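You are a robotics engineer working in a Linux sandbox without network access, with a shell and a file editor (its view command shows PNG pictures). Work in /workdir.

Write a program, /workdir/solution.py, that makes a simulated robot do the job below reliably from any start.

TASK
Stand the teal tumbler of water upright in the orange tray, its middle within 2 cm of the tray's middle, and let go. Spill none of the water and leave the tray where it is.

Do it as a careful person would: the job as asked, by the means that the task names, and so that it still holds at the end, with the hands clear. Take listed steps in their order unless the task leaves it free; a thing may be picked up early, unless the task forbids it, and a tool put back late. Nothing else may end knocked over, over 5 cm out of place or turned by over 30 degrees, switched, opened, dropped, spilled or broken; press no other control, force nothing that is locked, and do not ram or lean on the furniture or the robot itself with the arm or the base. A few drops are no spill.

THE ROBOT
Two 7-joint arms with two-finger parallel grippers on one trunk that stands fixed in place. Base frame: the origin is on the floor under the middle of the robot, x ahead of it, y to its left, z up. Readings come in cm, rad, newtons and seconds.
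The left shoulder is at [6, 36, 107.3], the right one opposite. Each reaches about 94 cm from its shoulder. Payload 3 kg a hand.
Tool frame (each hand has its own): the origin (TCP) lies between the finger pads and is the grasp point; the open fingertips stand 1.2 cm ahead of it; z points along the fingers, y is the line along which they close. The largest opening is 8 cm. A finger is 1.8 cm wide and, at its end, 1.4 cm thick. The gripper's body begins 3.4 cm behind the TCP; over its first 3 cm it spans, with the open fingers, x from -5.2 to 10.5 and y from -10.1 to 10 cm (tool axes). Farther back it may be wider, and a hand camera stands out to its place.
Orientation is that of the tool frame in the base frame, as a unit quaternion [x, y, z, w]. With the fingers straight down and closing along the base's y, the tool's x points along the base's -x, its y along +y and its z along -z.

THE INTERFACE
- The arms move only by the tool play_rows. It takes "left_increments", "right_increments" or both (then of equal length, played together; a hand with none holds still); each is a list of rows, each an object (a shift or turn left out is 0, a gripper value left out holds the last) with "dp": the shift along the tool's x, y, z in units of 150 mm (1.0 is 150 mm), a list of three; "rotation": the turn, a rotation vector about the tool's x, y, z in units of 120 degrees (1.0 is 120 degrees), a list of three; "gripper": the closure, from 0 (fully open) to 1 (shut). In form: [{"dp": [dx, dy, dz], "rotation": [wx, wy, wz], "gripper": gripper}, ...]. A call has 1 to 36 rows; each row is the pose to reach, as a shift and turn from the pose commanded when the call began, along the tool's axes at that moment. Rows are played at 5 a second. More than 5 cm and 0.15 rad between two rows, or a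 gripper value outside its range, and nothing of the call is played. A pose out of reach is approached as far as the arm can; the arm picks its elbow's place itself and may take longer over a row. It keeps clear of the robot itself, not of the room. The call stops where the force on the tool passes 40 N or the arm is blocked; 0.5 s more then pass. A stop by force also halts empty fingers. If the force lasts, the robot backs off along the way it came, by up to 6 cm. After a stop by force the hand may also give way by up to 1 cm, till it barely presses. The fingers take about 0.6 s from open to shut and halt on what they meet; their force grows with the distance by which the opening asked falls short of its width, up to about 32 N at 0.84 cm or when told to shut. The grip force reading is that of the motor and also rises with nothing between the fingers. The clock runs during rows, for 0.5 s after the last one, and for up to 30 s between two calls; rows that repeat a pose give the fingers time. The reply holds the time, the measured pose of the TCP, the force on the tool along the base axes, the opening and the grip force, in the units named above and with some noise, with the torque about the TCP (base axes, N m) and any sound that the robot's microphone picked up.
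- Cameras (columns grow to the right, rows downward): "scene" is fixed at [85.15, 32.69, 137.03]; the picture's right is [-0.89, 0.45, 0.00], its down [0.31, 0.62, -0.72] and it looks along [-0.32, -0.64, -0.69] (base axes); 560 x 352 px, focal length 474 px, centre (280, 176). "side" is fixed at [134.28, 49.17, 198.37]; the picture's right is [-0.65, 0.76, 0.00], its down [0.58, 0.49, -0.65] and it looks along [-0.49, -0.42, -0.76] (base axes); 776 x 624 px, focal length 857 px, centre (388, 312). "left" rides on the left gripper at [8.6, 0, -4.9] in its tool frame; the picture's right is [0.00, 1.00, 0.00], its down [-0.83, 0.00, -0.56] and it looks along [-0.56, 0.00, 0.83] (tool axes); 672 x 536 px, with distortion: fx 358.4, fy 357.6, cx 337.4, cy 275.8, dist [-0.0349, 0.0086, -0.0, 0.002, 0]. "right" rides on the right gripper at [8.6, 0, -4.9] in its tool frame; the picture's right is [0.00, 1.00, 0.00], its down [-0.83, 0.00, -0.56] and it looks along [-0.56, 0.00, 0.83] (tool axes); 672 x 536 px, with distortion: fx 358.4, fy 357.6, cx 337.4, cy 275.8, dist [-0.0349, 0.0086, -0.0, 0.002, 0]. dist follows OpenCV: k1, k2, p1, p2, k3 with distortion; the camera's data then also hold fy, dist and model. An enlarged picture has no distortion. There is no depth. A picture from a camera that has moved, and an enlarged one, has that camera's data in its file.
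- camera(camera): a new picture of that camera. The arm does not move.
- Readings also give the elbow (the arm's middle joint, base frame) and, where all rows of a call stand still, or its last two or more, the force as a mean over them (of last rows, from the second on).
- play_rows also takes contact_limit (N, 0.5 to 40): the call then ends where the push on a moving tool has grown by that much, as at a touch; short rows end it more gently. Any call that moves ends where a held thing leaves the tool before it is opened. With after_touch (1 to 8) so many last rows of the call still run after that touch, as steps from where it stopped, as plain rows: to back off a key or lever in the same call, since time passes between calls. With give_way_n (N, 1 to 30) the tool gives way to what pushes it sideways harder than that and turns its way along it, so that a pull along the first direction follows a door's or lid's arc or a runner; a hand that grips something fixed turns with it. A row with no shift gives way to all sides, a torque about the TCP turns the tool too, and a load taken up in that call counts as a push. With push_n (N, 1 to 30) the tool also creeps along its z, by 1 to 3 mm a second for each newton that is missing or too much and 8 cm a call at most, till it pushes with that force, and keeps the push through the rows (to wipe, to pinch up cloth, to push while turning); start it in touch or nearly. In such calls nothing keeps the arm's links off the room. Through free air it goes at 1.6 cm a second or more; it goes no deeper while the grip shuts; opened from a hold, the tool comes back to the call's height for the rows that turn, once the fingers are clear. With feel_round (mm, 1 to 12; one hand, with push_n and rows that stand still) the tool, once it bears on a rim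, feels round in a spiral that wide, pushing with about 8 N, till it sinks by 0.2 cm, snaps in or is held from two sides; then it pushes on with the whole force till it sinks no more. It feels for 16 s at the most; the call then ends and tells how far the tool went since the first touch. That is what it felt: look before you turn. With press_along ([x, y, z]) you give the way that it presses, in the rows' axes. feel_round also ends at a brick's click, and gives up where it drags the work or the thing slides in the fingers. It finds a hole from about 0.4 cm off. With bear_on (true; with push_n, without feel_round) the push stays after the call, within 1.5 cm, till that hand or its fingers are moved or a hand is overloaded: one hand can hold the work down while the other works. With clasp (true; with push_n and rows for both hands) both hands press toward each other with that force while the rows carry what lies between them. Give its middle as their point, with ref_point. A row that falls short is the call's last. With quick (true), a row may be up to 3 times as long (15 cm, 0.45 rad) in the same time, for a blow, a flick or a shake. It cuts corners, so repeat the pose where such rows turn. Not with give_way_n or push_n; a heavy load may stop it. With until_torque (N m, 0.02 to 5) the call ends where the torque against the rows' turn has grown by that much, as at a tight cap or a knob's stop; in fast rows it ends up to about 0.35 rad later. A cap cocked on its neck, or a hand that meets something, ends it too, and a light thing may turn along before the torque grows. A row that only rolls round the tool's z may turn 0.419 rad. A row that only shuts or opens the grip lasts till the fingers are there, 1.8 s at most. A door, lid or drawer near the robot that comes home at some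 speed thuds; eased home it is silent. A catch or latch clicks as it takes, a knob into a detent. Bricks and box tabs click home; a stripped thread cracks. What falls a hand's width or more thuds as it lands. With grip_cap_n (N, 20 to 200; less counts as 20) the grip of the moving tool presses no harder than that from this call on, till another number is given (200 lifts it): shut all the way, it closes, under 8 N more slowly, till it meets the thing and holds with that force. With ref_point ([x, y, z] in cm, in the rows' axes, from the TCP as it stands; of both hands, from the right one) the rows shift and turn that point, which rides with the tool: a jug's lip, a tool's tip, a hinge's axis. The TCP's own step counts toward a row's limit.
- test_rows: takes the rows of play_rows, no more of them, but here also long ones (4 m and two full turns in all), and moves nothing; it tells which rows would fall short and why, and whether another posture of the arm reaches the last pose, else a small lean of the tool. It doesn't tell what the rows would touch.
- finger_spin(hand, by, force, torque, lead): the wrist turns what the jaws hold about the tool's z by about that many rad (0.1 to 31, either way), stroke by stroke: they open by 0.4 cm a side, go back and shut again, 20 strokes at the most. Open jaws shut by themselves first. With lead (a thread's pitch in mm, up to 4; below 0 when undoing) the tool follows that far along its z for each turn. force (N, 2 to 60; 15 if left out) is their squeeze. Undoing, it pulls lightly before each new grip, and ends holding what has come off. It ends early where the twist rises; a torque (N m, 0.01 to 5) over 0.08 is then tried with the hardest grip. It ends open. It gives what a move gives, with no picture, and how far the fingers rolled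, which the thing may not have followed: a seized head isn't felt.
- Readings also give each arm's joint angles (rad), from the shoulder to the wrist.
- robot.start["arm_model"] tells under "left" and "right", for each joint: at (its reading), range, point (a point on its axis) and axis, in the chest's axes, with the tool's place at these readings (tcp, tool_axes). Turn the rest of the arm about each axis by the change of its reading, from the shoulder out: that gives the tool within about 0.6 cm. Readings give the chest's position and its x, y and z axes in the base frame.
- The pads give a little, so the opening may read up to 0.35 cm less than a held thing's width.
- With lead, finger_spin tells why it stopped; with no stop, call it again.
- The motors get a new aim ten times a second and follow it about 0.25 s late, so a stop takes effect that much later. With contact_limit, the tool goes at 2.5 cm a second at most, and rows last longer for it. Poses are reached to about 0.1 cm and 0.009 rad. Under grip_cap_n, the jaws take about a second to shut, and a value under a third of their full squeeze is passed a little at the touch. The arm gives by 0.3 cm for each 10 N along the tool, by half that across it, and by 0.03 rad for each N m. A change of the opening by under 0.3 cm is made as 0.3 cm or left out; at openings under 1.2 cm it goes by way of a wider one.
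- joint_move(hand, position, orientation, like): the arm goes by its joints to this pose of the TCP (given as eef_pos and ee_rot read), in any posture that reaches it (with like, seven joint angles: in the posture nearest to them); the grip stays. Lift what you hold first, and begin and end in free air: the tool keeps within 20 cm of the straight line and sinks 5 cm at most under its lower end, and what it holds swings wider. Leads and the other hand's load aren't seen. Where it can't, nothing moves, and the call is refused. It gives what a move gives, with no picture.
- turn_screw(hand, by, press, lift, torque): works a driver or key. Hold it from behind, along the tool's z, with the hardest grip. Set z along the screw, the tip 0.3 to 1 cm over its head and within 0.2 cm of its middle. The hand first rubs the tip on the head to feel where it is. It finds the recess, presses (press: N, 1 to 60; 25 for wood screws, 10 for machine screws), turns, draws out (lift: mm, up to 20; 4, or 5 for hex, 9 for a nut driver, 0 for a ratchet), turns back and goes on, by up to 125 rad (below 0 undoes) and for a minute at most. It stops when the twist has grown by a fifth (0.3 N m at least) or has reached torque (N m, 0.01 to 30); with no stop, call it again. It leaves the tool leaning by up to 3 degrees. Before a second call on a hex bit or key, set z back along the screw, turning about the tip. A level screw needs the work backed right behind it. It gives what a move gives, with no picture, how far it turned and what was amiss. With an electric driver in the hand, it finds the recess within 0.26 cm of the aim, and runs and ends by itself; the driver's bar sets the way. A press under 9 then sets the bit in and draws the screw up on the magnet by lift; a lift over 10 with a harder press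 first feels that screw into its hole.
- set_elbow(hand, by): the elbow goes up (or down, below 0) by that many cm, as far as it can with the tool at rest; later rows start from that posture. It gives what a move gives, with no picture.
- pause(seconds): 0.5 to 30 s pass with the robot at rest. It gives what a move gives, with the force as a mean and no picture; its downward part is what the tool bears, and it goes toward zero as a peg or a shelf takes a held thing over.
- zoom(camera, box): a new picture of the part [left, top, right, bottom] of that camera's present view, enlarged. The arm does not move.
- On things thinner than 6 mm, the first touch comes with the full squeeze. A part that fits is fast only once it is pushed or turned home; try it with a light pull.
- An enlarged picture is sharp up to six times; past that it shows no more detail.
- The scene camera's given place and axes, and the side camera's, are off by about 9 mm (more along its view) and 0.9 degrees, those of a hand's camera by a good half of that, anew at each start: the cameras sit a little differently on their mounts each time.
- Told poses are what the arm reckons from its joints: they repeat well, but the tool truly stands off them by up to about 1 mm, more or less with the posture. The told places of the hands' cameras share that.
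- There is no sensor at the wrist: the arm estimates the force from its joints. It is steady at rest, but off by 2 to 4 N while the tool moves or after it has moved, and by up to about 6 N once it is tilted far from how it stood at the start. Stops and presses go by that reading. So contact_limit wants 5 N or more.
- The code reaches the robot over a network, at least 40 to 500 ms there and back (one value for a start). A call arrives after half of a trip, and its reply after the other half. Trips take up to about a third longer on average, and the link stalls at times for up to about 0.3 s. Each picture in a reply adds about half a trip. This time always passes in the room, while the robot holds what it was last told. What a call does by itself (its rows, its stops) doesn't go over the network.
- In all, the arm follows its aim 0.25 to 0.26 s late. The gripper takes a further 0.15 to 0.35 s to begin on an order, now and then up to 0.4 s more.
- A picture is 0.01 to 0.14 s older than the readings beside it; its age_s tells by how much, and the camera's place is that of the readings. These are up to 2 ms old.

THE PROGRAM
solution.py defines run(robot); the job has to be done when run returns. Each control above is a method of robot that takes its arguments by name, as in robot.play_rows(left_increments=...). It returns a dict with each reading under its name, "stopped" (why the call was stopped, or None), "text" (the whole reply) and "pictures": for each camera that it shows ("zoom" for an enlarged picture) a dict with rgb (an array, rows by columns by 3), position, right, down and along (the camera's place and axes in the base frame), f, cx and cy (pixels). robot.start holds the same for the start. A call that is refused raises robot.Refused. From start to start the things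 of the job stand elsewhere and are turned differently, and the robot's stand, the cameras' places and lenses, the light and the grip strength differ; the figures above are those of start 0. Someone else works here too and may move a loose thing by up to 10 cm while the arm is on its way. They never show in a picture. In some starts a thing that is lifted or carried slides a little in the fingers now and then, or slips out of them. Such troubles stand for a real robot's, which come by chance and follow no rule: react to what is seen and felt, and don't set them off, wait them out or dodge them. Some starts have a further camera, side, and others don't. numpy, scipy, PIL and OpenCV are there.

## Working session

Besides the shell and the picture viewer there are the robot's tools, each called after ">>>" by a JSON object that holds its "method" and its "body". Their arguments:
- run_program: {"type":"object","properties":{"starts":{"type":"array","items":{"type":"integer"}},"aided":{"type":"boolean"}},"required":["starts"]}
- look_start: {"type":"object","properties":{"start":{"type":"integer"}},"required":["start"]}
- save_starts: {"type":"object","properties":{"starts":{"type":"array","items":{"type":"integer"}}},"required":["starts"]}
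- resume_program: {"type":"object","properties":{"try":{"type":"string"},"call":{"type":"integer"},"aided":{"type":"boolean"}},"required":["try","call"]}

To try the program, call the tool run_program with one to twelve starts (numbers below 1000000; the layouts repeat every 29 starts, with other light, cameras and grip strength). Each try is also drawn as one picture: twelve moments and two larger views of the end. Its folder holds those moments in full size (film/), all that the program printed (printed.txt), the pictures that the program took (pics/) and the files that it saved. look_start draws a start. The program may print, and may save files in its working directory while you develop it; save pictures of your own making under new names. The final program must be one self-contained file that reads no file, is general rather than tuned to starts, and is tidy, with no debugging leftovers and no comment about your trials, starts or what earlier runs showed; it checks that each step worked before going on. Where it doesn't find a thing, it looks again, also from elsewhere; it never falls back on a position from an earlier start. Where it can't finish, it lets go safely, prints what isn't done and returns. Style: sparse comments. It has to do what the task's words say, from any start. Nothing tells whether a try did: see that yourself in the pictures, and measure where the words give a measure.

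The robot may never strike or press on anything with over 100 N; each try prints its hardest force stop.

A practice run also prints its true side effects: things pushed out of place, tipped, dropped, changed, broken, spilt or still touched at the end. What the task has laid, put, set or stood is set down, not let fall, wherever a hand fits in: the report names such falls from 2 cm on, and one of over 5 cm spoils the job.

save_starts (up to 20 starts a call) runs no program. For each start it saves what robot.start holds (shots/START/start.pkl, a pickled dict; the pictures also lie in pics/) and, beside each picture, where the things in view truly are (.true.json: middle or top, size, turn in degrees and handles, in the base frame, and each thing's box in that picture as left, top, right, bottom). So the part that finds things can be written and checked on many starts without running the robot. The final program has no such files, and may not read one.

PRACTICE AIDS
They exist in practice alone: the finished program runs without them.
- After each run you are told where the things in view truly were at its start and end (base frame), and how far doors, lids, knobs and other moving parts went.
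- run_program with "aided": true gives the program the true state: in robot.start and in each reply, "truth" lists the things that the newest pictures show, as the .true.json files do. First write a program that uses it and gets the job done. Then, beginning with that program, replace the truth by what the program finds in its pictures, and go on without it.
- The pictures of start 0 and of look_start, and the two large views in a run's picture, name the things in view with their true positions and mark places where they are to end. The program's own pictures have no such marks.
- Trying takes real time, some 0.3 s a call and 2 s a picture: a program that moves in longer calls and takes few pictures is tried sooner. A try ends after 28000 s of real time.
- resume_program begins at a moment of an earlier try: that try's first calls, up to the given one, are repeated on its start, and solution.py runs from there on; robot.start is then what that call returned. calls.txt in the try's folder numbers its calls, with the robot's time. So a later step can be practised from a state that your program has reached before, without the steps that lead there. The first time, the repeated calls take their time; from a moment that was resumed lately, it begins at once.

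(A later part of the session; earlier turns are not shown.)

View /workdir/dev/ends.png

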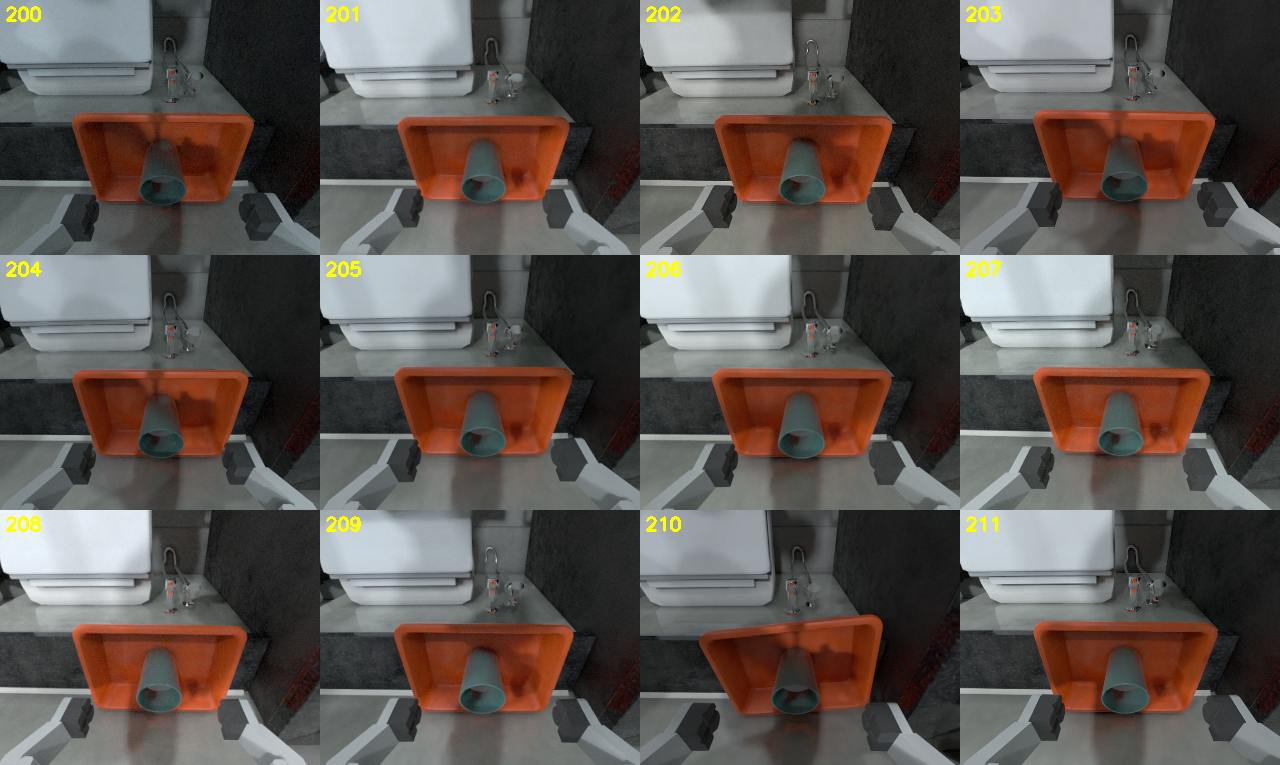

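>>> {"method": "run_program", "body": {"starts": [212,213,214,215,216,217,218,219,220]}}

```text
start 212: the program ran to its end; ended at 206 s after 136 calls; force stops 0; side effects: none; picture: runs/021_start212/film.png
truly, at the start (base frame, cm): teal tumbler middle [74.9, -11.9, 70.1], turned 129.0 degrees; tray top [74.0, 35.2, 65.5], turned -91.0 degrees; washer inlet knob middle [78.2, -43.5, 100.0], turned to 0.0 degrees (shut 0.0, open 90.0); orange tray middle [74.0, 35.2, 68.0], turned -91.0 degrees; flush knob middle [81.5, 12.2, 104.4], slid to -0.0 (shut 0.0, open 0.8); inlet hose middle [78.7, -41.5, 60.9]
truly, at the end (base frame, cm): teal tumbler middle [74.0, 35.2, 70.5], turned 127.0 degrees; tray top [74.0, 35.2, 65.5], turned -91.0 degrees; orange tray middle [74.0, 35.2, 68.0], turned -91.0 degrees; flush knob middle [81.5, 12.2, 104.4], slid to -0.0 (shut 0.0, open 0.8); washer inlet knob middle [78.2, -43.5, 100.0], turned to 0.0 degrees (shut 0.0, open 90.0); hand spray lever middle [67.9, 43.8, 47.3], turned to -0.0 degrees (shut 0.0, open 8.0); angle valve knob middle [63.9, 38.2, 45.9], turned to 0.0 degrees (shut 0.0, open 90.0); chrome hand spray middle [65.1, 43.8, 45.1], turned -90.0 degrees
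truly, parts that move: washer inlet knob turns from 0 (shut) to 90 (open) degrees: 0 at the start, 0 to 0 on the way, 0 at the end; flush knob slides from 0 (shut) to 8 (open) mm: -0 at the start, -0 to -0 on the way, -0 at the end; hand spray lever turns from 0 (shut) to 8 (open) degrees: -0 at the start, -0 to -0 on the way, -0 at the end; angle valve knob turns from 0 (shut) to 90 (open) degrees: 0 at the start, 0 to 0 on the way, 0 at the end; toilet seat turns from 0 (shut) to 96 (open) degrees: -0 at the start, -0 to -0 on the way, -0 at the end; toilet lid turns from 0 (shut) to 98 (open) degrees: -0 at the start, -0 to -0 on the way, -0 at the end
Setback: the left hand did not get there (stopped in row 6 (left hand): the held thing left the tool; the commanded pose is now the measured one)
Setback: the left hand did not get there (stopped in row 7 (left hand): the held thing left the tool; the commanded pose is now the measured one)
Done: the tumbler stands in the middle of the tray.

start 213: the program ran to its end; ended at 76 s after 48 calls; force stops 0; side effects: none; picture: runs/021_start213/film.png
truly, at the start (base frame, cm): teal tumbler middle [81.0, 5.3, 70.1], turned -24.0 degrees; tray top [74.0, 30.2, 65.5], turned -91.0 degrees; washer lid middle [47.2, -73.0, 62.4], turned to -0.0 degrees (shut 0.0, open 104.0); wash timer middle [75.1, -69.2, 64.1], turned to 0.0 degrees (shut 0.0, open 270.0); orange tray middle [74.0, 30.2, 68.0], turned -91.0 degrees; drain dial middle [75.1, -85.0, 64.1], turned to 0.0 degrees (shut 0.0, open 60.0); inlet hose middle [78.7, -46.5, 60.9]; flush knob middle [81.5, 7.2, 104.4], slid to -0.0 (shut 0.0, open 0.8)
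truly, at the end (base frame, cm): teal tumbler middle [74.0, 30.4, 70.5], turned -24.0 degrees; tray top [74.0, 30.2, 65.5], turned -91.0 degrees; orange tray middle [74.0, 30.2, 68.0], turned -91.0 degrees; flush knob middle [81.5, 7.2, 104.4], slid to -0.0 (shut 0.0, open 0.8); washer inlet knob middle [78.2, -48.5, 100.0], turned to 0.0 degrees (shut 0.0, open 90.0); hand spray lever middle [67.9, 38.8, 47.3], turned to -0.0 degrees (shut 0.0, open 8.0); angle valve knob middle [63.9, 33.2, 45.9], turned to 0.0 degrees (shut 0.0, open 90.0); chrome hand spray middle [65.1, 38.8, 45.1], turned -90.0 degrees
truly, parts that move: washer lid turns from 0 (shut) to 104 (open) degrees: -0 at the start, -0 to -0 on the way, -0 at the end; wash timer turns from 0 (shut) to 270 (open) degrees: 0 at the start, 0 to 0 on the way, 0 at the end; drain dial turns from 0 (shut) to 60 (open) degrees: 0 at the start, 0 to 0 on the way, 0 at the end; flush knob slides from 0 (shut) to 8 (open) mm: -0 at the start, -0 to -0 on the way, -0 at the end; angle valve knob turns from 0 (shut) to 90 (open) degrees: 0 at the start, 0 to 0 on the way, 0 at the end; hand spray lever turns from 0 (shut) to 8 (open) degrees: -0 at the start, -0 to -0 on the way, -0 at the end; toilet seat turns from 0 (shut) to 96 (open) degrees: -0 at the start, -0 to -0 on the way, -0 at the end; toilet lid turns from 0 (shut) to 98 (open) degrees: -0 at the start, -0 to -0 on the way, -0 at the end
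Done: the tumbler stands in the middle of the tray.

start 214: the program ran to its end; ended at 75 s after 48 calls; force stops 0; side effects: none; picture: runs/021_start214/film.png
truly, at the start (base frame, cm): teal tumbler middle [70.6, -12.6, 70.1], turned -37.0 degrees; tray top [66.7, 33.2, 65.5], turned 91.0 degrees; orange tray middle [66.7, 33.2, 68.0], turned 91.0 degrees; washer inlet knob middle [73.2, -43.5, 100.0], turned to 0.0 degrees (shut 0.0, open 90.0); flush knob middle [76.5, 12.2, 104.4], slid to -0.0 (shut 0.0, open 0.8); inlet hose middle [73.7, -41.5, 60.9]
truly, at the end (base frame, cm): teal tumbler middle [66.9, 33.3, 70.5], turned -36.0 degrees; tray top [66.7, 33.2, 65.5], turned 91.0 degrees; orange tray middle [66.7, 33.2, 68.0], turned 91.0 degrees; washer inlet knob middle [73.2, -43.5, 100.0], turned to 0.0 degrees (shut 0.0, open 90.0); flush knob middle [76.5, 12.2, 104.4], slid to -0.0 (shut 0.0, open 0.8); angle valve knob middle [58.9, 38.2, 45.9], turned to 0.0 degrees (shut 0.0, open 90.0); hand spray lever middle [62.9, 43.8, 47.3], turned to -0.0 degrees (shut 0.0, open 8.0); chrome hand spray middle [60.1, 43.8, 45.1], turned -90.0 degrees
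truly, parts that move: washer inlet knob turns from 0 (shut) to 90 (open) degrees: 0 at the start, 0 to 0 on the way, 0 at the end; flush knob slides from 0 (shut) to 8 (open) mm: -0 at the start, -0 to -0 on the way, -0 at the end; angle valve knob turns from 0 (shut) to 90 (open) degrees: 0 at the start, 0 to 0 on the way, 0 at the end; hand spray lever turns from 0 (shut) to 8 (open) degrees: -0 at the start, -0 to -0 on the way, -0 at the end
Done: the tumbler stands in the middle of the tray.

start 215: the program ran to its end; ended at 69 s after 49 calls; force stops 0; side effects: none; picture: runs/021_start215/film.png
truly, at the start (base frame, cm): teal tumbler middle [81.1, -14.7, 70.1], turned -69.0 degrees; tray top [72.2, 12.0, 65.5], turned 93.0 degrees; flush knob middle [81.5, 7.2, 104.4], slid to -0.0 (shut 0.0, open 0.8); orange tray middle [72.2, 12.0, 68.0], turned 93.0 degrees; inlet hose middle [78.7, -46.5, 60.9]
truly, at the end (base frame, cm): teal tumbler middle [72.2, 12.1, 70.5], turned -69.0 degrees; tray top [72.2, 12.0, 65.5], turned 93.0 degrees; orange tray middle [72.2, 12.0, 68.0], turned 93.0 degrees; flush knob middle [81.5, 7.2, 104.4], slid to -0.0 (shut 0.0, open 0.8)
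truly, parts that move: flush knob slides from 0 (shut) to 8 (open) mm: -0 at the start, -0 to -0 on the way, -0 at the end; angle valve knob turns from 0 (shut) to 90 (open) degrees: 0 at the start, 0 to 0 on the way, 0 at the end; hand spray lever turns from 0 (shut) to 8 (open) degrees: -0 at the start, -0 to -0 on the way, -0 at the end; toilet seat turns from 0 (shut) to 96 (open) degrees: -0 at the start, -0 to -0 on the way, -0 at the end; toilet lid turns from 0 (shut) to 98 (open) degrees: -0 at the start, -0 to -0 on the way, -0 at the end
Done: the tumbler stands in the middle of the tray.

start 216: the program ran to its end; ended at 86 s after 48 calls; force stops 0; side effects: none; picture: runs/021_start216/film.png
truly, at the start (base frame, cm): teal tumbler middle [75.3, 4.9, 70.1], turned -37.0 degrees; tray top [68.9, 35.3, 65.5], turned -91.0 degrees; flush knob middle [76.5, 12.2, 104.4], slid to -0.0 (shut 0.0, open 0.8); orange tray middle [68.9, 35.3, 68.0], turned -91.0 degrees; hand spray lever middle [62.9, 43.8, 47.3], turned to -0.0 degrees (shut 0.0, open 8.0); chrome hand spray middle [60.1, 43.8, 45.1], turned -90.0 degrees; angle valve knob middle [58.9, 38.2, 45.9], turned to 0.0 degrees (shut 0.0, open 90.0)
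truly, at the end (base frame, cm): teal tumbler middle [68.9, 35.3, 70.5], turned -37.0 degrees; tray top [69.0, 35.2, 65.5], turned -91.0 degrees; orange tray middle [69.0, 35.2, 68.0], turned -91.0 degrees; flush knob middle [76.5, 12.2, 104.4], slid to -0.0 (shut 0.0, open 0.8); hand spray lever middle [62.9, 43.8, 47.3], turned to -0.0 degrees (shut 0.0, open 8.0); angle valve knob middle [58.9, 38.2, 45.9], turned to 0.0 degrees (shut 0.0, open 90.0); chrome hand spray middle [60.1, 43.8, 45.1], turned -90.0 degrees
truly, parts that move: flush knob slides from 0 (shut) to 8 (open) mm: -0 at the start, -0 to -0 on the way, -0 at the end; hand spray lever turns from 0 (shut) to 8 (open) degrees: -0 at the start, -0 to -0 on the way, -0 at the end; angle valve knob turns from 0 (shut) to 90 (open) degrees: 0 at the start, 0 to 0 on the way, 0 at the end; toilet seat turns from 0 (shut) to 96 (open) degrees: -0 at the start, -0 to -0 on the way, -0 at the end
Done: the tumbler stands in the middle of the tray.

start 217: the program ran to its end; ended at 76 s after 49 calls; force stops 0; side effects: none; picture: runs/021_start217/film.png
truly, at the start (base frame, cm): teal tumbler middle [59.8, -28.2, 70.1], turned -42.0 degrees; tray top [80.8, -9.7, 65.5], turned -136.0 degrees; flush knob middle [69.8, -31.3, 104.4], slid to -0.0 (shut 0.0, open 0.8); orange tray middle [80.8, -9.7, 68.0], turned -136.0 degrees
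truly, at the end (base frame, cm): teal tumbler middle [80.9, -9.5, 70.5], turned -42.0 degrees; tray top [80.8, -9.7, 65.5], turned -136.0 degrees; orange tray middle [80.8, -9.7, 68.0], turned -136.0 degrees; flush knob middle [69.8, -31.3, 104.4], slid to -0.0 (shut 0.0, open 0.8); hand spray lever middle [82.5, 0.7, 47.3], turned to -0.0 degrees (shut 0.0, open 8.0); angle valve knob middle [75.7, -0.4, 45.9], turned to 0.0 degrees (shut 0.0, open 90.0); chrome hand spray middle [80.5, 2.6, 45.1], turned -135.0 degrees
truly, parts that move: flush knob slides from 0 (shut) to 8 (open) mm: -0 at the start, -0 to -0 on the way, -0 at the end; hand spray lever turns from 0 (shut) to 8 (open) degrees: -0 at the start, -0 to -0 on the way, -0 at the end; angle valve knob turns from 0 (shut) to 90 (open) degrees: 0 at the start, 0 to 0 on the way, 0 at the end; toilet lid turns from 0 (shut) to 98 (open) degrees: -0 at the start, -0 to -0 on the way, -0 at the end; toilet seat turns from 0 (shut) to 96 (open) degrees: -0 at the start, -0 to -0 on the way, -0 at the end
Done: the tumbler stands in the middle of the tray.

start 218: the program ran to its end; ended at 66 s after 48 calls; force stops 0; side effects: none; picture: runs/021_start218/film.png
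truly, at the start (base frame, cm): teal tumbler middle [76.2, 12.4, 70.1], turned 169.0 degrees; tray top [68.9, 35.3, 65.5], turned -91.0 degrees; flush knob middle [76.5, 12.2, 104.4], slid to -0.0 (shut 0.0, open 0.8); orange tray middle [68.9, 35.3, 68.0], turned -91.0 degrees
truly, at the end (base frame, cm): teal tumbler middle [69.1, 35.3, 70.5], turned 169.0 degrees; tray top [69.0, 35.3, 65.5], turned -91.0 degrees; orange tray middle [69.0, 35.3, 68.0], turned -91.0 degrees; flush knob middle [76.5, 12.2, 104.4], slid to -0.0 (shut 0.0, open 0.8); hand spray lever middle [62.9, 43.8, 47.3], turned to -0.0 degrees (shut 0.0, open 8.0); angle valve knob middle [58.9, 38.2, 45.9], turned to 0.0 degrees (shut 0.0, open 90.0); chrome hand spray middle [60.1, 43.8, 45.1], turned -90.0 degrees
truly, parts that move: flush knob slides from 0 (shut) to 8 (open) mm: -0 at the start, -0 to -0 on the way, -0 at the end; angle valve knob turns from 0 (shut) to 90 (open) degrees: 0 at the start, 0 to 0 on the way, 0 at the end; hand spray lever turns from 0 (shut) to 8 (open) degrees: -0 at the start, -0 to -0 on the way, -0 at the end; toilet seat turns from 0 (shut) to 96 (open) degrees: -0 at the start, -0 to -0 on the way, -0 at the end
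Done: the tumbler stands in the middle of the tray.

start 219: the program ran to its end; ended at 68 s after 48 calls; force stops 0; side effects: none; picture: runs/021_start219/film.png
truly, at the start (base frame, cm): teal tumbler middle [71.3, -4.5, 70.1], turned 36.0 degrees; tray top [67.0, 33.9, 65.5], turned -84.0 degrees; flush knob middle [76.5, 12.2, 104.4], slid to -0.0 (shut 0.0, open 0.8); washer inlet knob middle [73.2, -43.5, 100.0], turned to 0.0 degrees (shut 0.0, open 90.0); orange tray middle [67.0, 33.9, 68.0], turned -84.0 degrees; inlet hose middle [73.7, -41.5, 60.9]
truly, at the end (base frame, cm): teal tumbler middle [67.0, 33.9, 70.5], turned 37.0 degrees; tray top [67.0, 33.9, 65.5], turned -84.0 degrees; orange tray middle [67.0, 33.9, 68.0], turned -84.0 degrees; washer inlet knob middle [73.2, -43.5, 100.0], turned to 0.0 degrees (shut 0.0, open 90.0); flush knob middle [76.5, 12.2, 104.4], slid to -0.0 (shut 0.0, open 0.8); angle valve knob middle [58.9, 38.2, 45.9], turned to 0.0 degrees (shut 0.0, open 90.0); hand spray lever middle [62.9, 43.8, 47.3], turned to -0.0 degrees (shut 0.0, open 8.0); chrome hand spray middle [60.1, 43.8, 45.1], turned -90.0 degrees
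truly, parts that move: flush knob slides from 0 (shut) to 8 (open) mm: -0 at the start, -0 to -0 on the way, -0 at the end; washer inlet knob turns from 0 (shut) to 90 (open) degrees: 0 at the start, 0 to 0 on the way, 0 at the end; angle valve knob turns from 0 (shut) to 90 (open) degrees: 0 at the start, 0 to 0 on the way, 0 at the end; hand spray lever turns from 0 (shut) to 8 (open) degrees: -0 at the start, -0 to -0 on the way, -0 at the end; toilet seat turns from 0 (shut) to 96 (open) degrees: -0 at the start, -0 to -0 on the way, -0 at the end; toilet lid turns from 0 (shut) to 98 (open) degrees: -0 at the start, -0 to -0 on the way, -0 at the end
Done: the tumbler stands in the middle of the tray.

start 220: the program ran to its end; ended at 80 s after 52 calls; force stops 0; side effects: none; picture: runs/021_start220/film.png
truly, at the start (base frame, cm): teal tumbler middle [57.6, -32.5, 70.1], turned -81.0 degrees; tray top [80.8, -9.7, 65.5], turned -136.0 degrees; flush knob middle [69.8, -31.3, 104.4], slid to -0.0 (shut 0.0, open 0.8); washer inlet knob middle [28.1, -68.4, 100.0], turned to 0.0 degrees (shut 0.0, open 90.0); orange tray middle [80.8, -9.7, 68.0], turned -136.0 degrees
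truly, at the end (base frame, cm): teal tumbler middle [80.7, -9.7, 70.5], turned -81.0 degrees; tray top [80.8, -9.7, 65.5], turned -136.0 degrees; orange tray middle [80.8, -9.7, 68.0], turned -136.0 degrees; flush knob middle [69.8, -31.3, 104.4], slid to -0.0 (shut 0.0, open 0.8); hand spray lever middle [82.5, 0.7, 47.3], turned to -0.0 degrees (shut 0.0, open 8.0); angle valve knob middle [75.7, -0.4, 45.9], turned to 0.0 degrees (shut 0.0, open 90.0); chrome hand spray middle [80.5, 2.6, 45.1], turned -135.0 degrees
truly, parts that move: flush knob slides from 0 (shut) to 8 (open) mm: -0 at the start, -0 to -0 on the way, -0 at the end; washer inlet knob turns from 0 (shut) to 90 (open) degrees: 0 at the start, 0 to 0 on the way, 0 at the end; hand spray lever turns from 0 (shut) to 8 (open) degrees: -0 at the start, -0 to -0 on the way, -0 at the end; angle valve knob turns from 0 (shut) to 90 (open) degrees: 0 at the start, 0 to 0 on the way, 0 at the end; toilet lid turns from 0 (shut) to 98 (open) degrees: -0 at the start, -0 to -0 on the way, -0 at the end; toilet seat turns from 0 (shut) to 96 (open) degrees: -0 at the start, -0 to -0 on the way, -0 at the end
Done: the tumbler stands in the middle of the tray.
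```

>>> {"method": "run_program", "body": {"starts": [221,222,223,224,225,226,227,228]}}

```text
start 221: the program ran to its end; ended at 132 s after 92 calls; force stops 0; side effects: none; picture: runs/022_start221/film.png
truly, at the start (base frame, cm): teal tumbler middle [72.8, 3.7, 70.1], turned -27.0 degrees; tray top [69.0, 30.2, 65.5], turned -91.0 degrees; flush knob middle [76.5, 7.2, 104.4], slid to -0.0 (shut 0.0, open 0.8); orange tray middle [69.0, 30.2, 68.0], turned -91.0 degrees; inlet hose middle [73.7, -46.5, 60.9]
truly, at the end (base frame, cm): teal tumbler middle [69.0, 30.2, 70.5], turned 20.0 degrees; tray top [69.0, 30.2, 65.5], turned -91.0 degrees; orange tray middle [69.0, 30.2, 68.0], turned -91.0 degrees; washer inlet knob middle [73.2, -48.5, 100.0], turned to 0.0 degrees (shut 0.0, open 90.0); flush knob middle [76.5, 7.2, 104.4], slid to -0.0 (shut 0.0, open 0.8); hand spray lever middle [62.9, 38.8, 47.3], turned to -0.0 degrees (shut 0.0, open 8.0); angle valve knob middle [58.9, 33.2, 45.9], turned to 0.0 degrees (shut 0.0, open 90.0); chrome hand spray middle [60.1, 38.8, 45.1], turned -90.0 degrees
truly, parts that move: flush knob slides from 0 (shut) to 8 (open) mm: -0 at the start, -0 to -0 on the way, -0 at the end; angle valve knob turns from 0 (shut) to 90 (open) degrees: 0 at the start, 0 to 0 on the way, 0 at the end; hand spray lever turns from 0 (shut) to 8 (open) degrees: -0 at the start, -0 to -0 on the way, -0 at the end; toilet seat turns from 0 (shut) to 96 (open) degrees: -0 at the start, -0 to -0 on the way, -0 at the end; toilet lid turns from 0 (shut) to 98 (open) degrees: -0 at the start, -0 to -0 on the way, -0 at the end; washer inlet knob turns from 0 (shut) to 90 (open) degrees: 0 at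 the start, 0 to 0 on the way, 0 at the end
Setback: the left hand did not get there (stopped in row 3 (left hand): the held thing left the tool; the commanded pose is now the measured one)
Done: the tumbler stands in the middle of the tray.

start 222: the program ran to its end; ended at 74 s after 50 calls; force stops 0; side effects: none; picture: runs/022_start222/film.png
truly, at the start (base frame, cm): teal tumbler middle [54.2, -36.8, 70.1], turned 76.0 degrees; tray top [80.8, -9.7, 65.5], turned -136.0 degrees; flush knob middle [69.8, -31.3, 104.4], slid to -0.0 (shut 0.0, open 0.8); orange tray middle [80.8, -9.7, 68.0], turned -136.0 degrees
truly, at the end (base frame, cm): teal tumbler middle [80.9, -9.7, 70.5], turned 76.0 degrees; tray top [80.8, -9.7, 65.5], turned -136.0 degrees; orange tray middle [80.8, -9.7, 68.0], turned -136.0 degrees; flush knob middle [69.8, -31.3, 104.4], slid to -0.0 (shut 0.0, open 0.8); hand spray lever middle [82.5, 0.7, 47.3], turned to -0.0 degrees (shut 0.0, open 8.0); angle valve knob middle [75.7, -0.4, 45.9], turned to 0.0 degrees (shut 0.0, open 90.0); chrome hand spray middle [80.5, 2.6, 45.1], turned -135.0 degrees
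truly, parts that move: flush knob slides from 0 (shut) to 8 (open) mm: -0 at the start, -0 to -0 on the way, -0 at the end; angle valve knob turns from 0 (shut) to 90 (open) degrees: 0 at the start, 0 to 0 on the way, 0 at the end; hand spray lever turns from 0 (shut) to 8 (open) degrees: -0 at the start, -0 to -0 on the way, -0 at the end; toilet seat turns from 0 (shut) to 96 (open) degrees: -0 at the start, -0 to -0 on the way, -0 at the end; toilet lid turns from 0 (shut) to 98 (open) degrees: -0 at the start, -0 to -0 on the way, -0 at the end
Done: the tumbler stands in the middle of the tray.

start 223: the program ran to its end; ended at 234 s after 137 calls; force stops 0; side effects: none; picture: runs/022_start223/film.png
truly, at the start (base frame, cm): teal tumbler middle [61.2, -29.6, 70.1], turned -128.0 degrees; tray top [80.9, -7.6, 65.5], turned 47.0 degrees; flush knob middle [69.8, -31.3, 104.4], slid to -0.0 (shut 0.0, open 0.8); orange tray middle [80.9, -7.6, 68.0], turned 47.0 degrees; angle valve knob middle [75.7, -0.4, 45.9], turned to 0.0 degrees (shut 0.0, open 90.0); chrome hand spray middle [80.5, 2.6, 45.1], turned -135.0 degrees
truly, at the end (base frame, cm): teal tumbler middle [81.2, -7.8, 70.5], turned -123.0 degrees; tray top [80.9, -7.6, 65.5], turned 47.0 degrees; orange tray middle [80.9, -7.6, 68.0], turned 47.0 degrees; flush knob middle [69.8, -31.3, 104.4], slid to -0.0 (shut 0.0, open 0.8); hand spray lever middle [82.5, 0.7, 47.3], turned to -0.0 degrees (shut 0.0, open 8.0); angle valve knob middle [75.7, -0.4, 45.9], turned to 0.0 degrees (shut 0.0, open 90.0); chrome hand spray middle [80.5, 2.6, 45.1], turned -135.0 degrees
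truly, parts that move: flush knob slides from 0 (shut) to 8 (open) mm: -0 at the start, -0 to -0 on the way, -0 at the end; angle valve knob turns from 0 (shut) to 90 (open) degrees: 0 at the start, 0 to 0 on the way, 0 at the end; hand spray lever turns from 0 (shut) to 8 (open) degrees: -0 at the start, -0 to -0 on the way, -0 at the end; toilet lid turns from 0 (shut) to 98 (open) degrees: -0 at the start, -0 to -0 on the way, -0 at the end; toilet seat turns from 0 (shut) to 96 (open) degrees: -0 at the start, -0 to -0 on the way, -0 at the end
Setback: the right hand did not get there (stopped in row 5 (right hand): the held thing left the tool; the commanded pose is now the measured one)
Setback: the right hand did not get there (stopped in row 5 (right hand): the held thing left the tool; the commanded pose is now the measured one)
Done: the tumbler stands in the middle of the tray.

start 224: the program ran to its end; ended at 89 s after 48 calls; force stops 0; side effects: none; picture: runs/022_start224/film.png
truly, at the start (base frame, cm): teal tumbler middle [77.2, -8.0, 70.1], turned -140.0 degrees; tray top [73.8, 31.6, 65.5], turned -91.0 degrees; orange tray middle [73.8, 31.6, 68.0], turned -91.0 degrees; flush knob middle [81.5, 7.2, 104.4], slid to -0.0 (shut 0.0, open 0.8); hand spray lever middle [67.9, 38.8, 47.3], turned to -0.0 degrees (shut 0.0, open 8.0); angle valve knob middle [63.9, 33.2, 45.9], turned to 0.0 degrees (shut 0.0, open 90.0); chrome hand spray middle [65.1, 38.8, 45.1], turned -90.0 degrees
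truly, at the end (base frame, cm): teal tumbler middle [73.9, 31.7, 70.5], turned -140.0 degrees; tray top [73.8, 31.6, 65.5], turned -91.0 degrees; orange tray middle [73.8, 31.6, 68.0], turned -91.0 degrees; flush knob middle [81.5, 7.2, 104.4], slid to -0.0 (shut 0.0, open 0.8); washer inlet knob middle [78.2, -48.5, 100.0], turned to 0.0 degrees (shut 0.0, open 90.0); hand spray lever middle [67.9, 38.8, 47.3], turned to -0.0 degrees (shut 0.0, open 8.0); angle valve knob middle [63.9, 33.2, 45.9], turned to 0.0 degrees (shut 0.0, open 90.0); chrome hand spray middle [65.1, 38.8, 45.1], turned -90.0 degrees
truly, parts that move: flush knob slides from 0 (shut) to 8 (open) mm: -0 at the start, -0 to -0 on the way, -0 at the end; hand spray lever turns from 0 (shut) to 8 (open) degrees: -0 at the start, -0 to -0 on the way, -0 at the end; angle valve knob turns from 0 (shut) to 90 (open) degrees: 0 at the start, 0 to 0 on the way, 0 at the end; washer inlet knob turns from 0 (shut) to 90 (open) degrees: 0 at the start, 0 to 0 on the way, 0 at the end; toilet seat turns from 0 (shut) to 96 (open) degrees: -0 at the start, -0 to -0 on the way, -0 at the end; toilet lid turns from 0 (shut) to 98 (open) degrees: -0 at the start, -0 to -0 on the way, -0 at the end
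Done: the tumbler stands in the middle of the tray.

start 225: the program ran to its end; ended at 76 s after 48 calls; force stops 0; side effects: none; picture: runs/022_start225/film.png
truly, at the start (base frame, cm): teal tumbler middle [73.9, 2.5, 70.1], turned 168.0 degrees; tray top [68.9, 40.3, 65.5], turned -91.0 degrees; orange tray middle [68.9, 40.3, 68.0], turned -91.0 degrees; flush knob middle [76.5, 17.2, 104.4], slid to -0.0 (shut 0.0, open 0.8)
truly, at the end (base frame, cm): teal tumbler middle [69.0, 40.3, 70.5], turned 168.0 degrees; tray top [69.0, 40.2, 65.5], turned -91.0 degrees; orange tray middle [69.0, 40.2, 68.0], turned -91.0 degrees; flush knob middle [76.5, 17.2, 104.4], slid to -0.0 (shut 0.0, open 0.8); hand spray lever middle [62.9, 48.8, 47.3], turned to -0.0 degrees (shut 0.0, open 8.0); angle valve knob middle [58.9, 43.2, 45.9], turned to 0.0 degrees (shut 0.0, open 90.0); chrome hand spray middle [60.1, 48.8, 45.1], turned -90.0 degrees
truly, parts that move: flush knob slides from 0 (shut) to 8 (open) mm: -0 at the start, -0 to -0 on the way, -0 at the end; hand spray lever turns from 0 (shut) to 8 (open) degrees: -0 at the start, -0 to -0 on the way, -0 at the end; angle valve knob turns from 0 (shut) to 90 (open) degrees: 0 at the start, 0 to 0 on the way, 0 at the end
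Done: the tumbler stands in the middle of the tray.

start 226: the program ran to its end; ended at 116 s after 94 calls; force stops 0; side effects: tumbler was dropped, not set down; something was spilt; teal tumbler was let fall 8 cm into its place; picture: runs/022_start226/film.png
truly, at the start (base frame, cm): teal tumbler middle [66.0, -26.4, 70.1], turned 29.0 degrees; tray top [80.8, -9.7, 65.5], turned -136.0 degrees; flush knob middle [69.8, -31.3, 104.4], slid to -0.0 (shut 0.0, open 0.8); orange tray middle [80.8, -9.7, 68.0], turned -136.0 degrees
truly, at the end (base frame, cm): teal tumbler middle [80.7, -9.6, 70.5], turned 65.0 degrees; tray top [80.8, -9.7, 65.5], turned -136.0 degrees; orange tray middle [80.8, -9.7, 68.0], turned -136.0 degrees; flush knob middle [69.8, -31.3, 104.4], slid to -0.0 (shut 0.0, open 0.8); hand spray lever middle [82.5, 0.7, 47.3], turned to -0.0 degrees (shut 0.0, open 8.0); angle valve knob middle [75.7, -0.4, 45.9], turned to 0.0 degrees (shut 0.0, open 90.0); chrome hand spray middle [80.5, 2.6, 45.1], turned -135.0 degrees
truly, parts that move: flush knob slides from 0 (shut) to 8 (open) mm: -0 at the start, -0 to -0 on the way, -0 at the end; hand spray lever turns from 0 (shut) to 8 (open) degrees: -0 at the start, -0 to -0 on the way, -0 at the end; angle valve knob turns from 0 (shut) to 90 (open) degrees: 0 at the start, 0 to 0 on the way, 0 at the end; toilet lid turns from 0 (shut) to 98 (open) degrees: -0 at the start, -0 to -0 on the way, -0 at the end; toilet seat turns from 0 (shut) to 96 (open) degrees: -0 at the start, -0 to -0 on the way, -0 at the end
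Setback: the right hand did not get there (stopped in row 14 (right hand): the held thing left the tool; the commanded pose is now the measured one)
Done: the tumbler stands in the middle of the tray.

start 227: the program ran to its end; ended at 76 s after 48 calls; force stops 0; side effects: none; picture: runs/022_start227/film.png
truly, at the start (base frame, cm): teal tumbler middle [78.0, 2.9, 70.1], turned 57.0 degrees; tray top [74.0, 35.2, 65.5], turned -91.0 degrees; flush knob middle [81.5, 12.2, 104.4], slid to -0.0 (shut 0.0, open 0.8); orange tray middle [74.0, 35.2, 68.0], turned -91.0 degrees; chrome hand spray middle [65.1, 43.8, 45.1], turned -90.0 degrees; hand spray lever middle [67.9, 43.8, 47.3], turned to -0.0 degrees (shut 0.0, open 8.0); angle valve knob middle [63.9, 38.2, 45.9], turned to 0.0 degrees (shut 0.0, open 90.0)
truly, at the end (base frame, cm): teal tumbler middle [74.0, 35.3, 70.5], turned 57.0 degrees; orange tray middle [74.0, 35.2, 68.0], turned -91.0 degrees; flush knob middle [81.5, 12.2, 104.4], slid to -0.0 (shut 0.0, open 0.8); hand spray lever middle [67.9, 43.8, 47.3], turned to -0.0 degrees (shut 0.0, open 8.0); angle valve knob middle [63.9, 38.2, 45.9], turned to 0.0 degrees (shut 0.0, open 90.0); chrome hand spray middle [65.1, 43.8, 45.1], turned -90.0 degrees
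truly, parts that move: flush knob slides from 0 (shut) to 8 (open) mm: -0 at the start, -0 to -0 on the way, -0 at the end; hand spray lever turns from 0 (shut) to 8 (open) degrees: -0 at the start, -0 to -0 on the way, -0 at the end; angle valve knob turns from 0 (shut) to 90 (open) degrees: 0 at the start, 0 to 0 on the way, 0 at the end; toilet seat turns from 0 (shut) to 96 (open) degrees: -0 at the start, -0 to -0 on the way, -0 at the end; toilet lid turns from 0 (shut) to 98 (open) degrees: -0 at the start, -0 to -0 on the way, -0 at the end
Done: the tumbler stands in the middle of the tray.

start 228: the program ran to its end; ended at 75 s after 48 calls; force stops 0; side effects: none; picture: runs/022_start228/film.png
truly, at the start (base frame, cm): teal tumbler middle [76.2, -1.9, 70.1], turned -6.0 degrees; tray top [69.0, 35.2, 65.5], turned -91.0 degrees; flush knob middle [76.5, 12.2, 104.4], slid to -0.0 (shut 0.0, open 0.8); inlet hose middle [73.7, -41.5, 60.9]; orange tray middle [69.0, 35.2, 68.0], turned -91.0 degrees
truly, at the end (base frame, cm): teal tumbler middle [69.1, 35.4, 70.5], turned -6.0 degrees; tray top [69.0, 35.2, 65.5], turned -91.0 degrees; orange tray middle [69.0, 35.2, 68.0], turned -91.0 degrees; washer inlet knob middle [73.2, -43.5, 100.0], turned to 0.0 degrees (shut 0.0, open 90.0); flush knob middle [76.5, 12.2, 104.4], slid to -0.0 (shut 0.0, open 0.8); hand spray lever middle [62.9, 43.8, 47.3], turned to -0.0 degrees (shut 0.0, open 8.0); angle valve knob middle [58.9, 38.2, 45.9], turned to 0.0 degrees (shut 0.0, open 90.0); chrome hand spray middle [60.1, 43.8, 45.1], turned -90.0 degrees
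truly, parts that move: flush knob slides from 0 (shut) to 8 (open) mm: -0 at the start, -0 to -0 on the way, -0 at the end; hand spray lever turns from 0 (shut) to 8 (open) degrees: -0 at the start, -0 to -0 on the way, -0 at the end; angle valve knob turns from 0 (shut) to 90 (open) degrees: 0 at the start, 0 to 0 on the way, 0 at the end; washer inlet knob turns from 0 (shut) to 90 (open) degrees: 0 at the start, 0 to 0 on the way, 0 at the end
Done: the tumbler stands in the middle of the tray.
```

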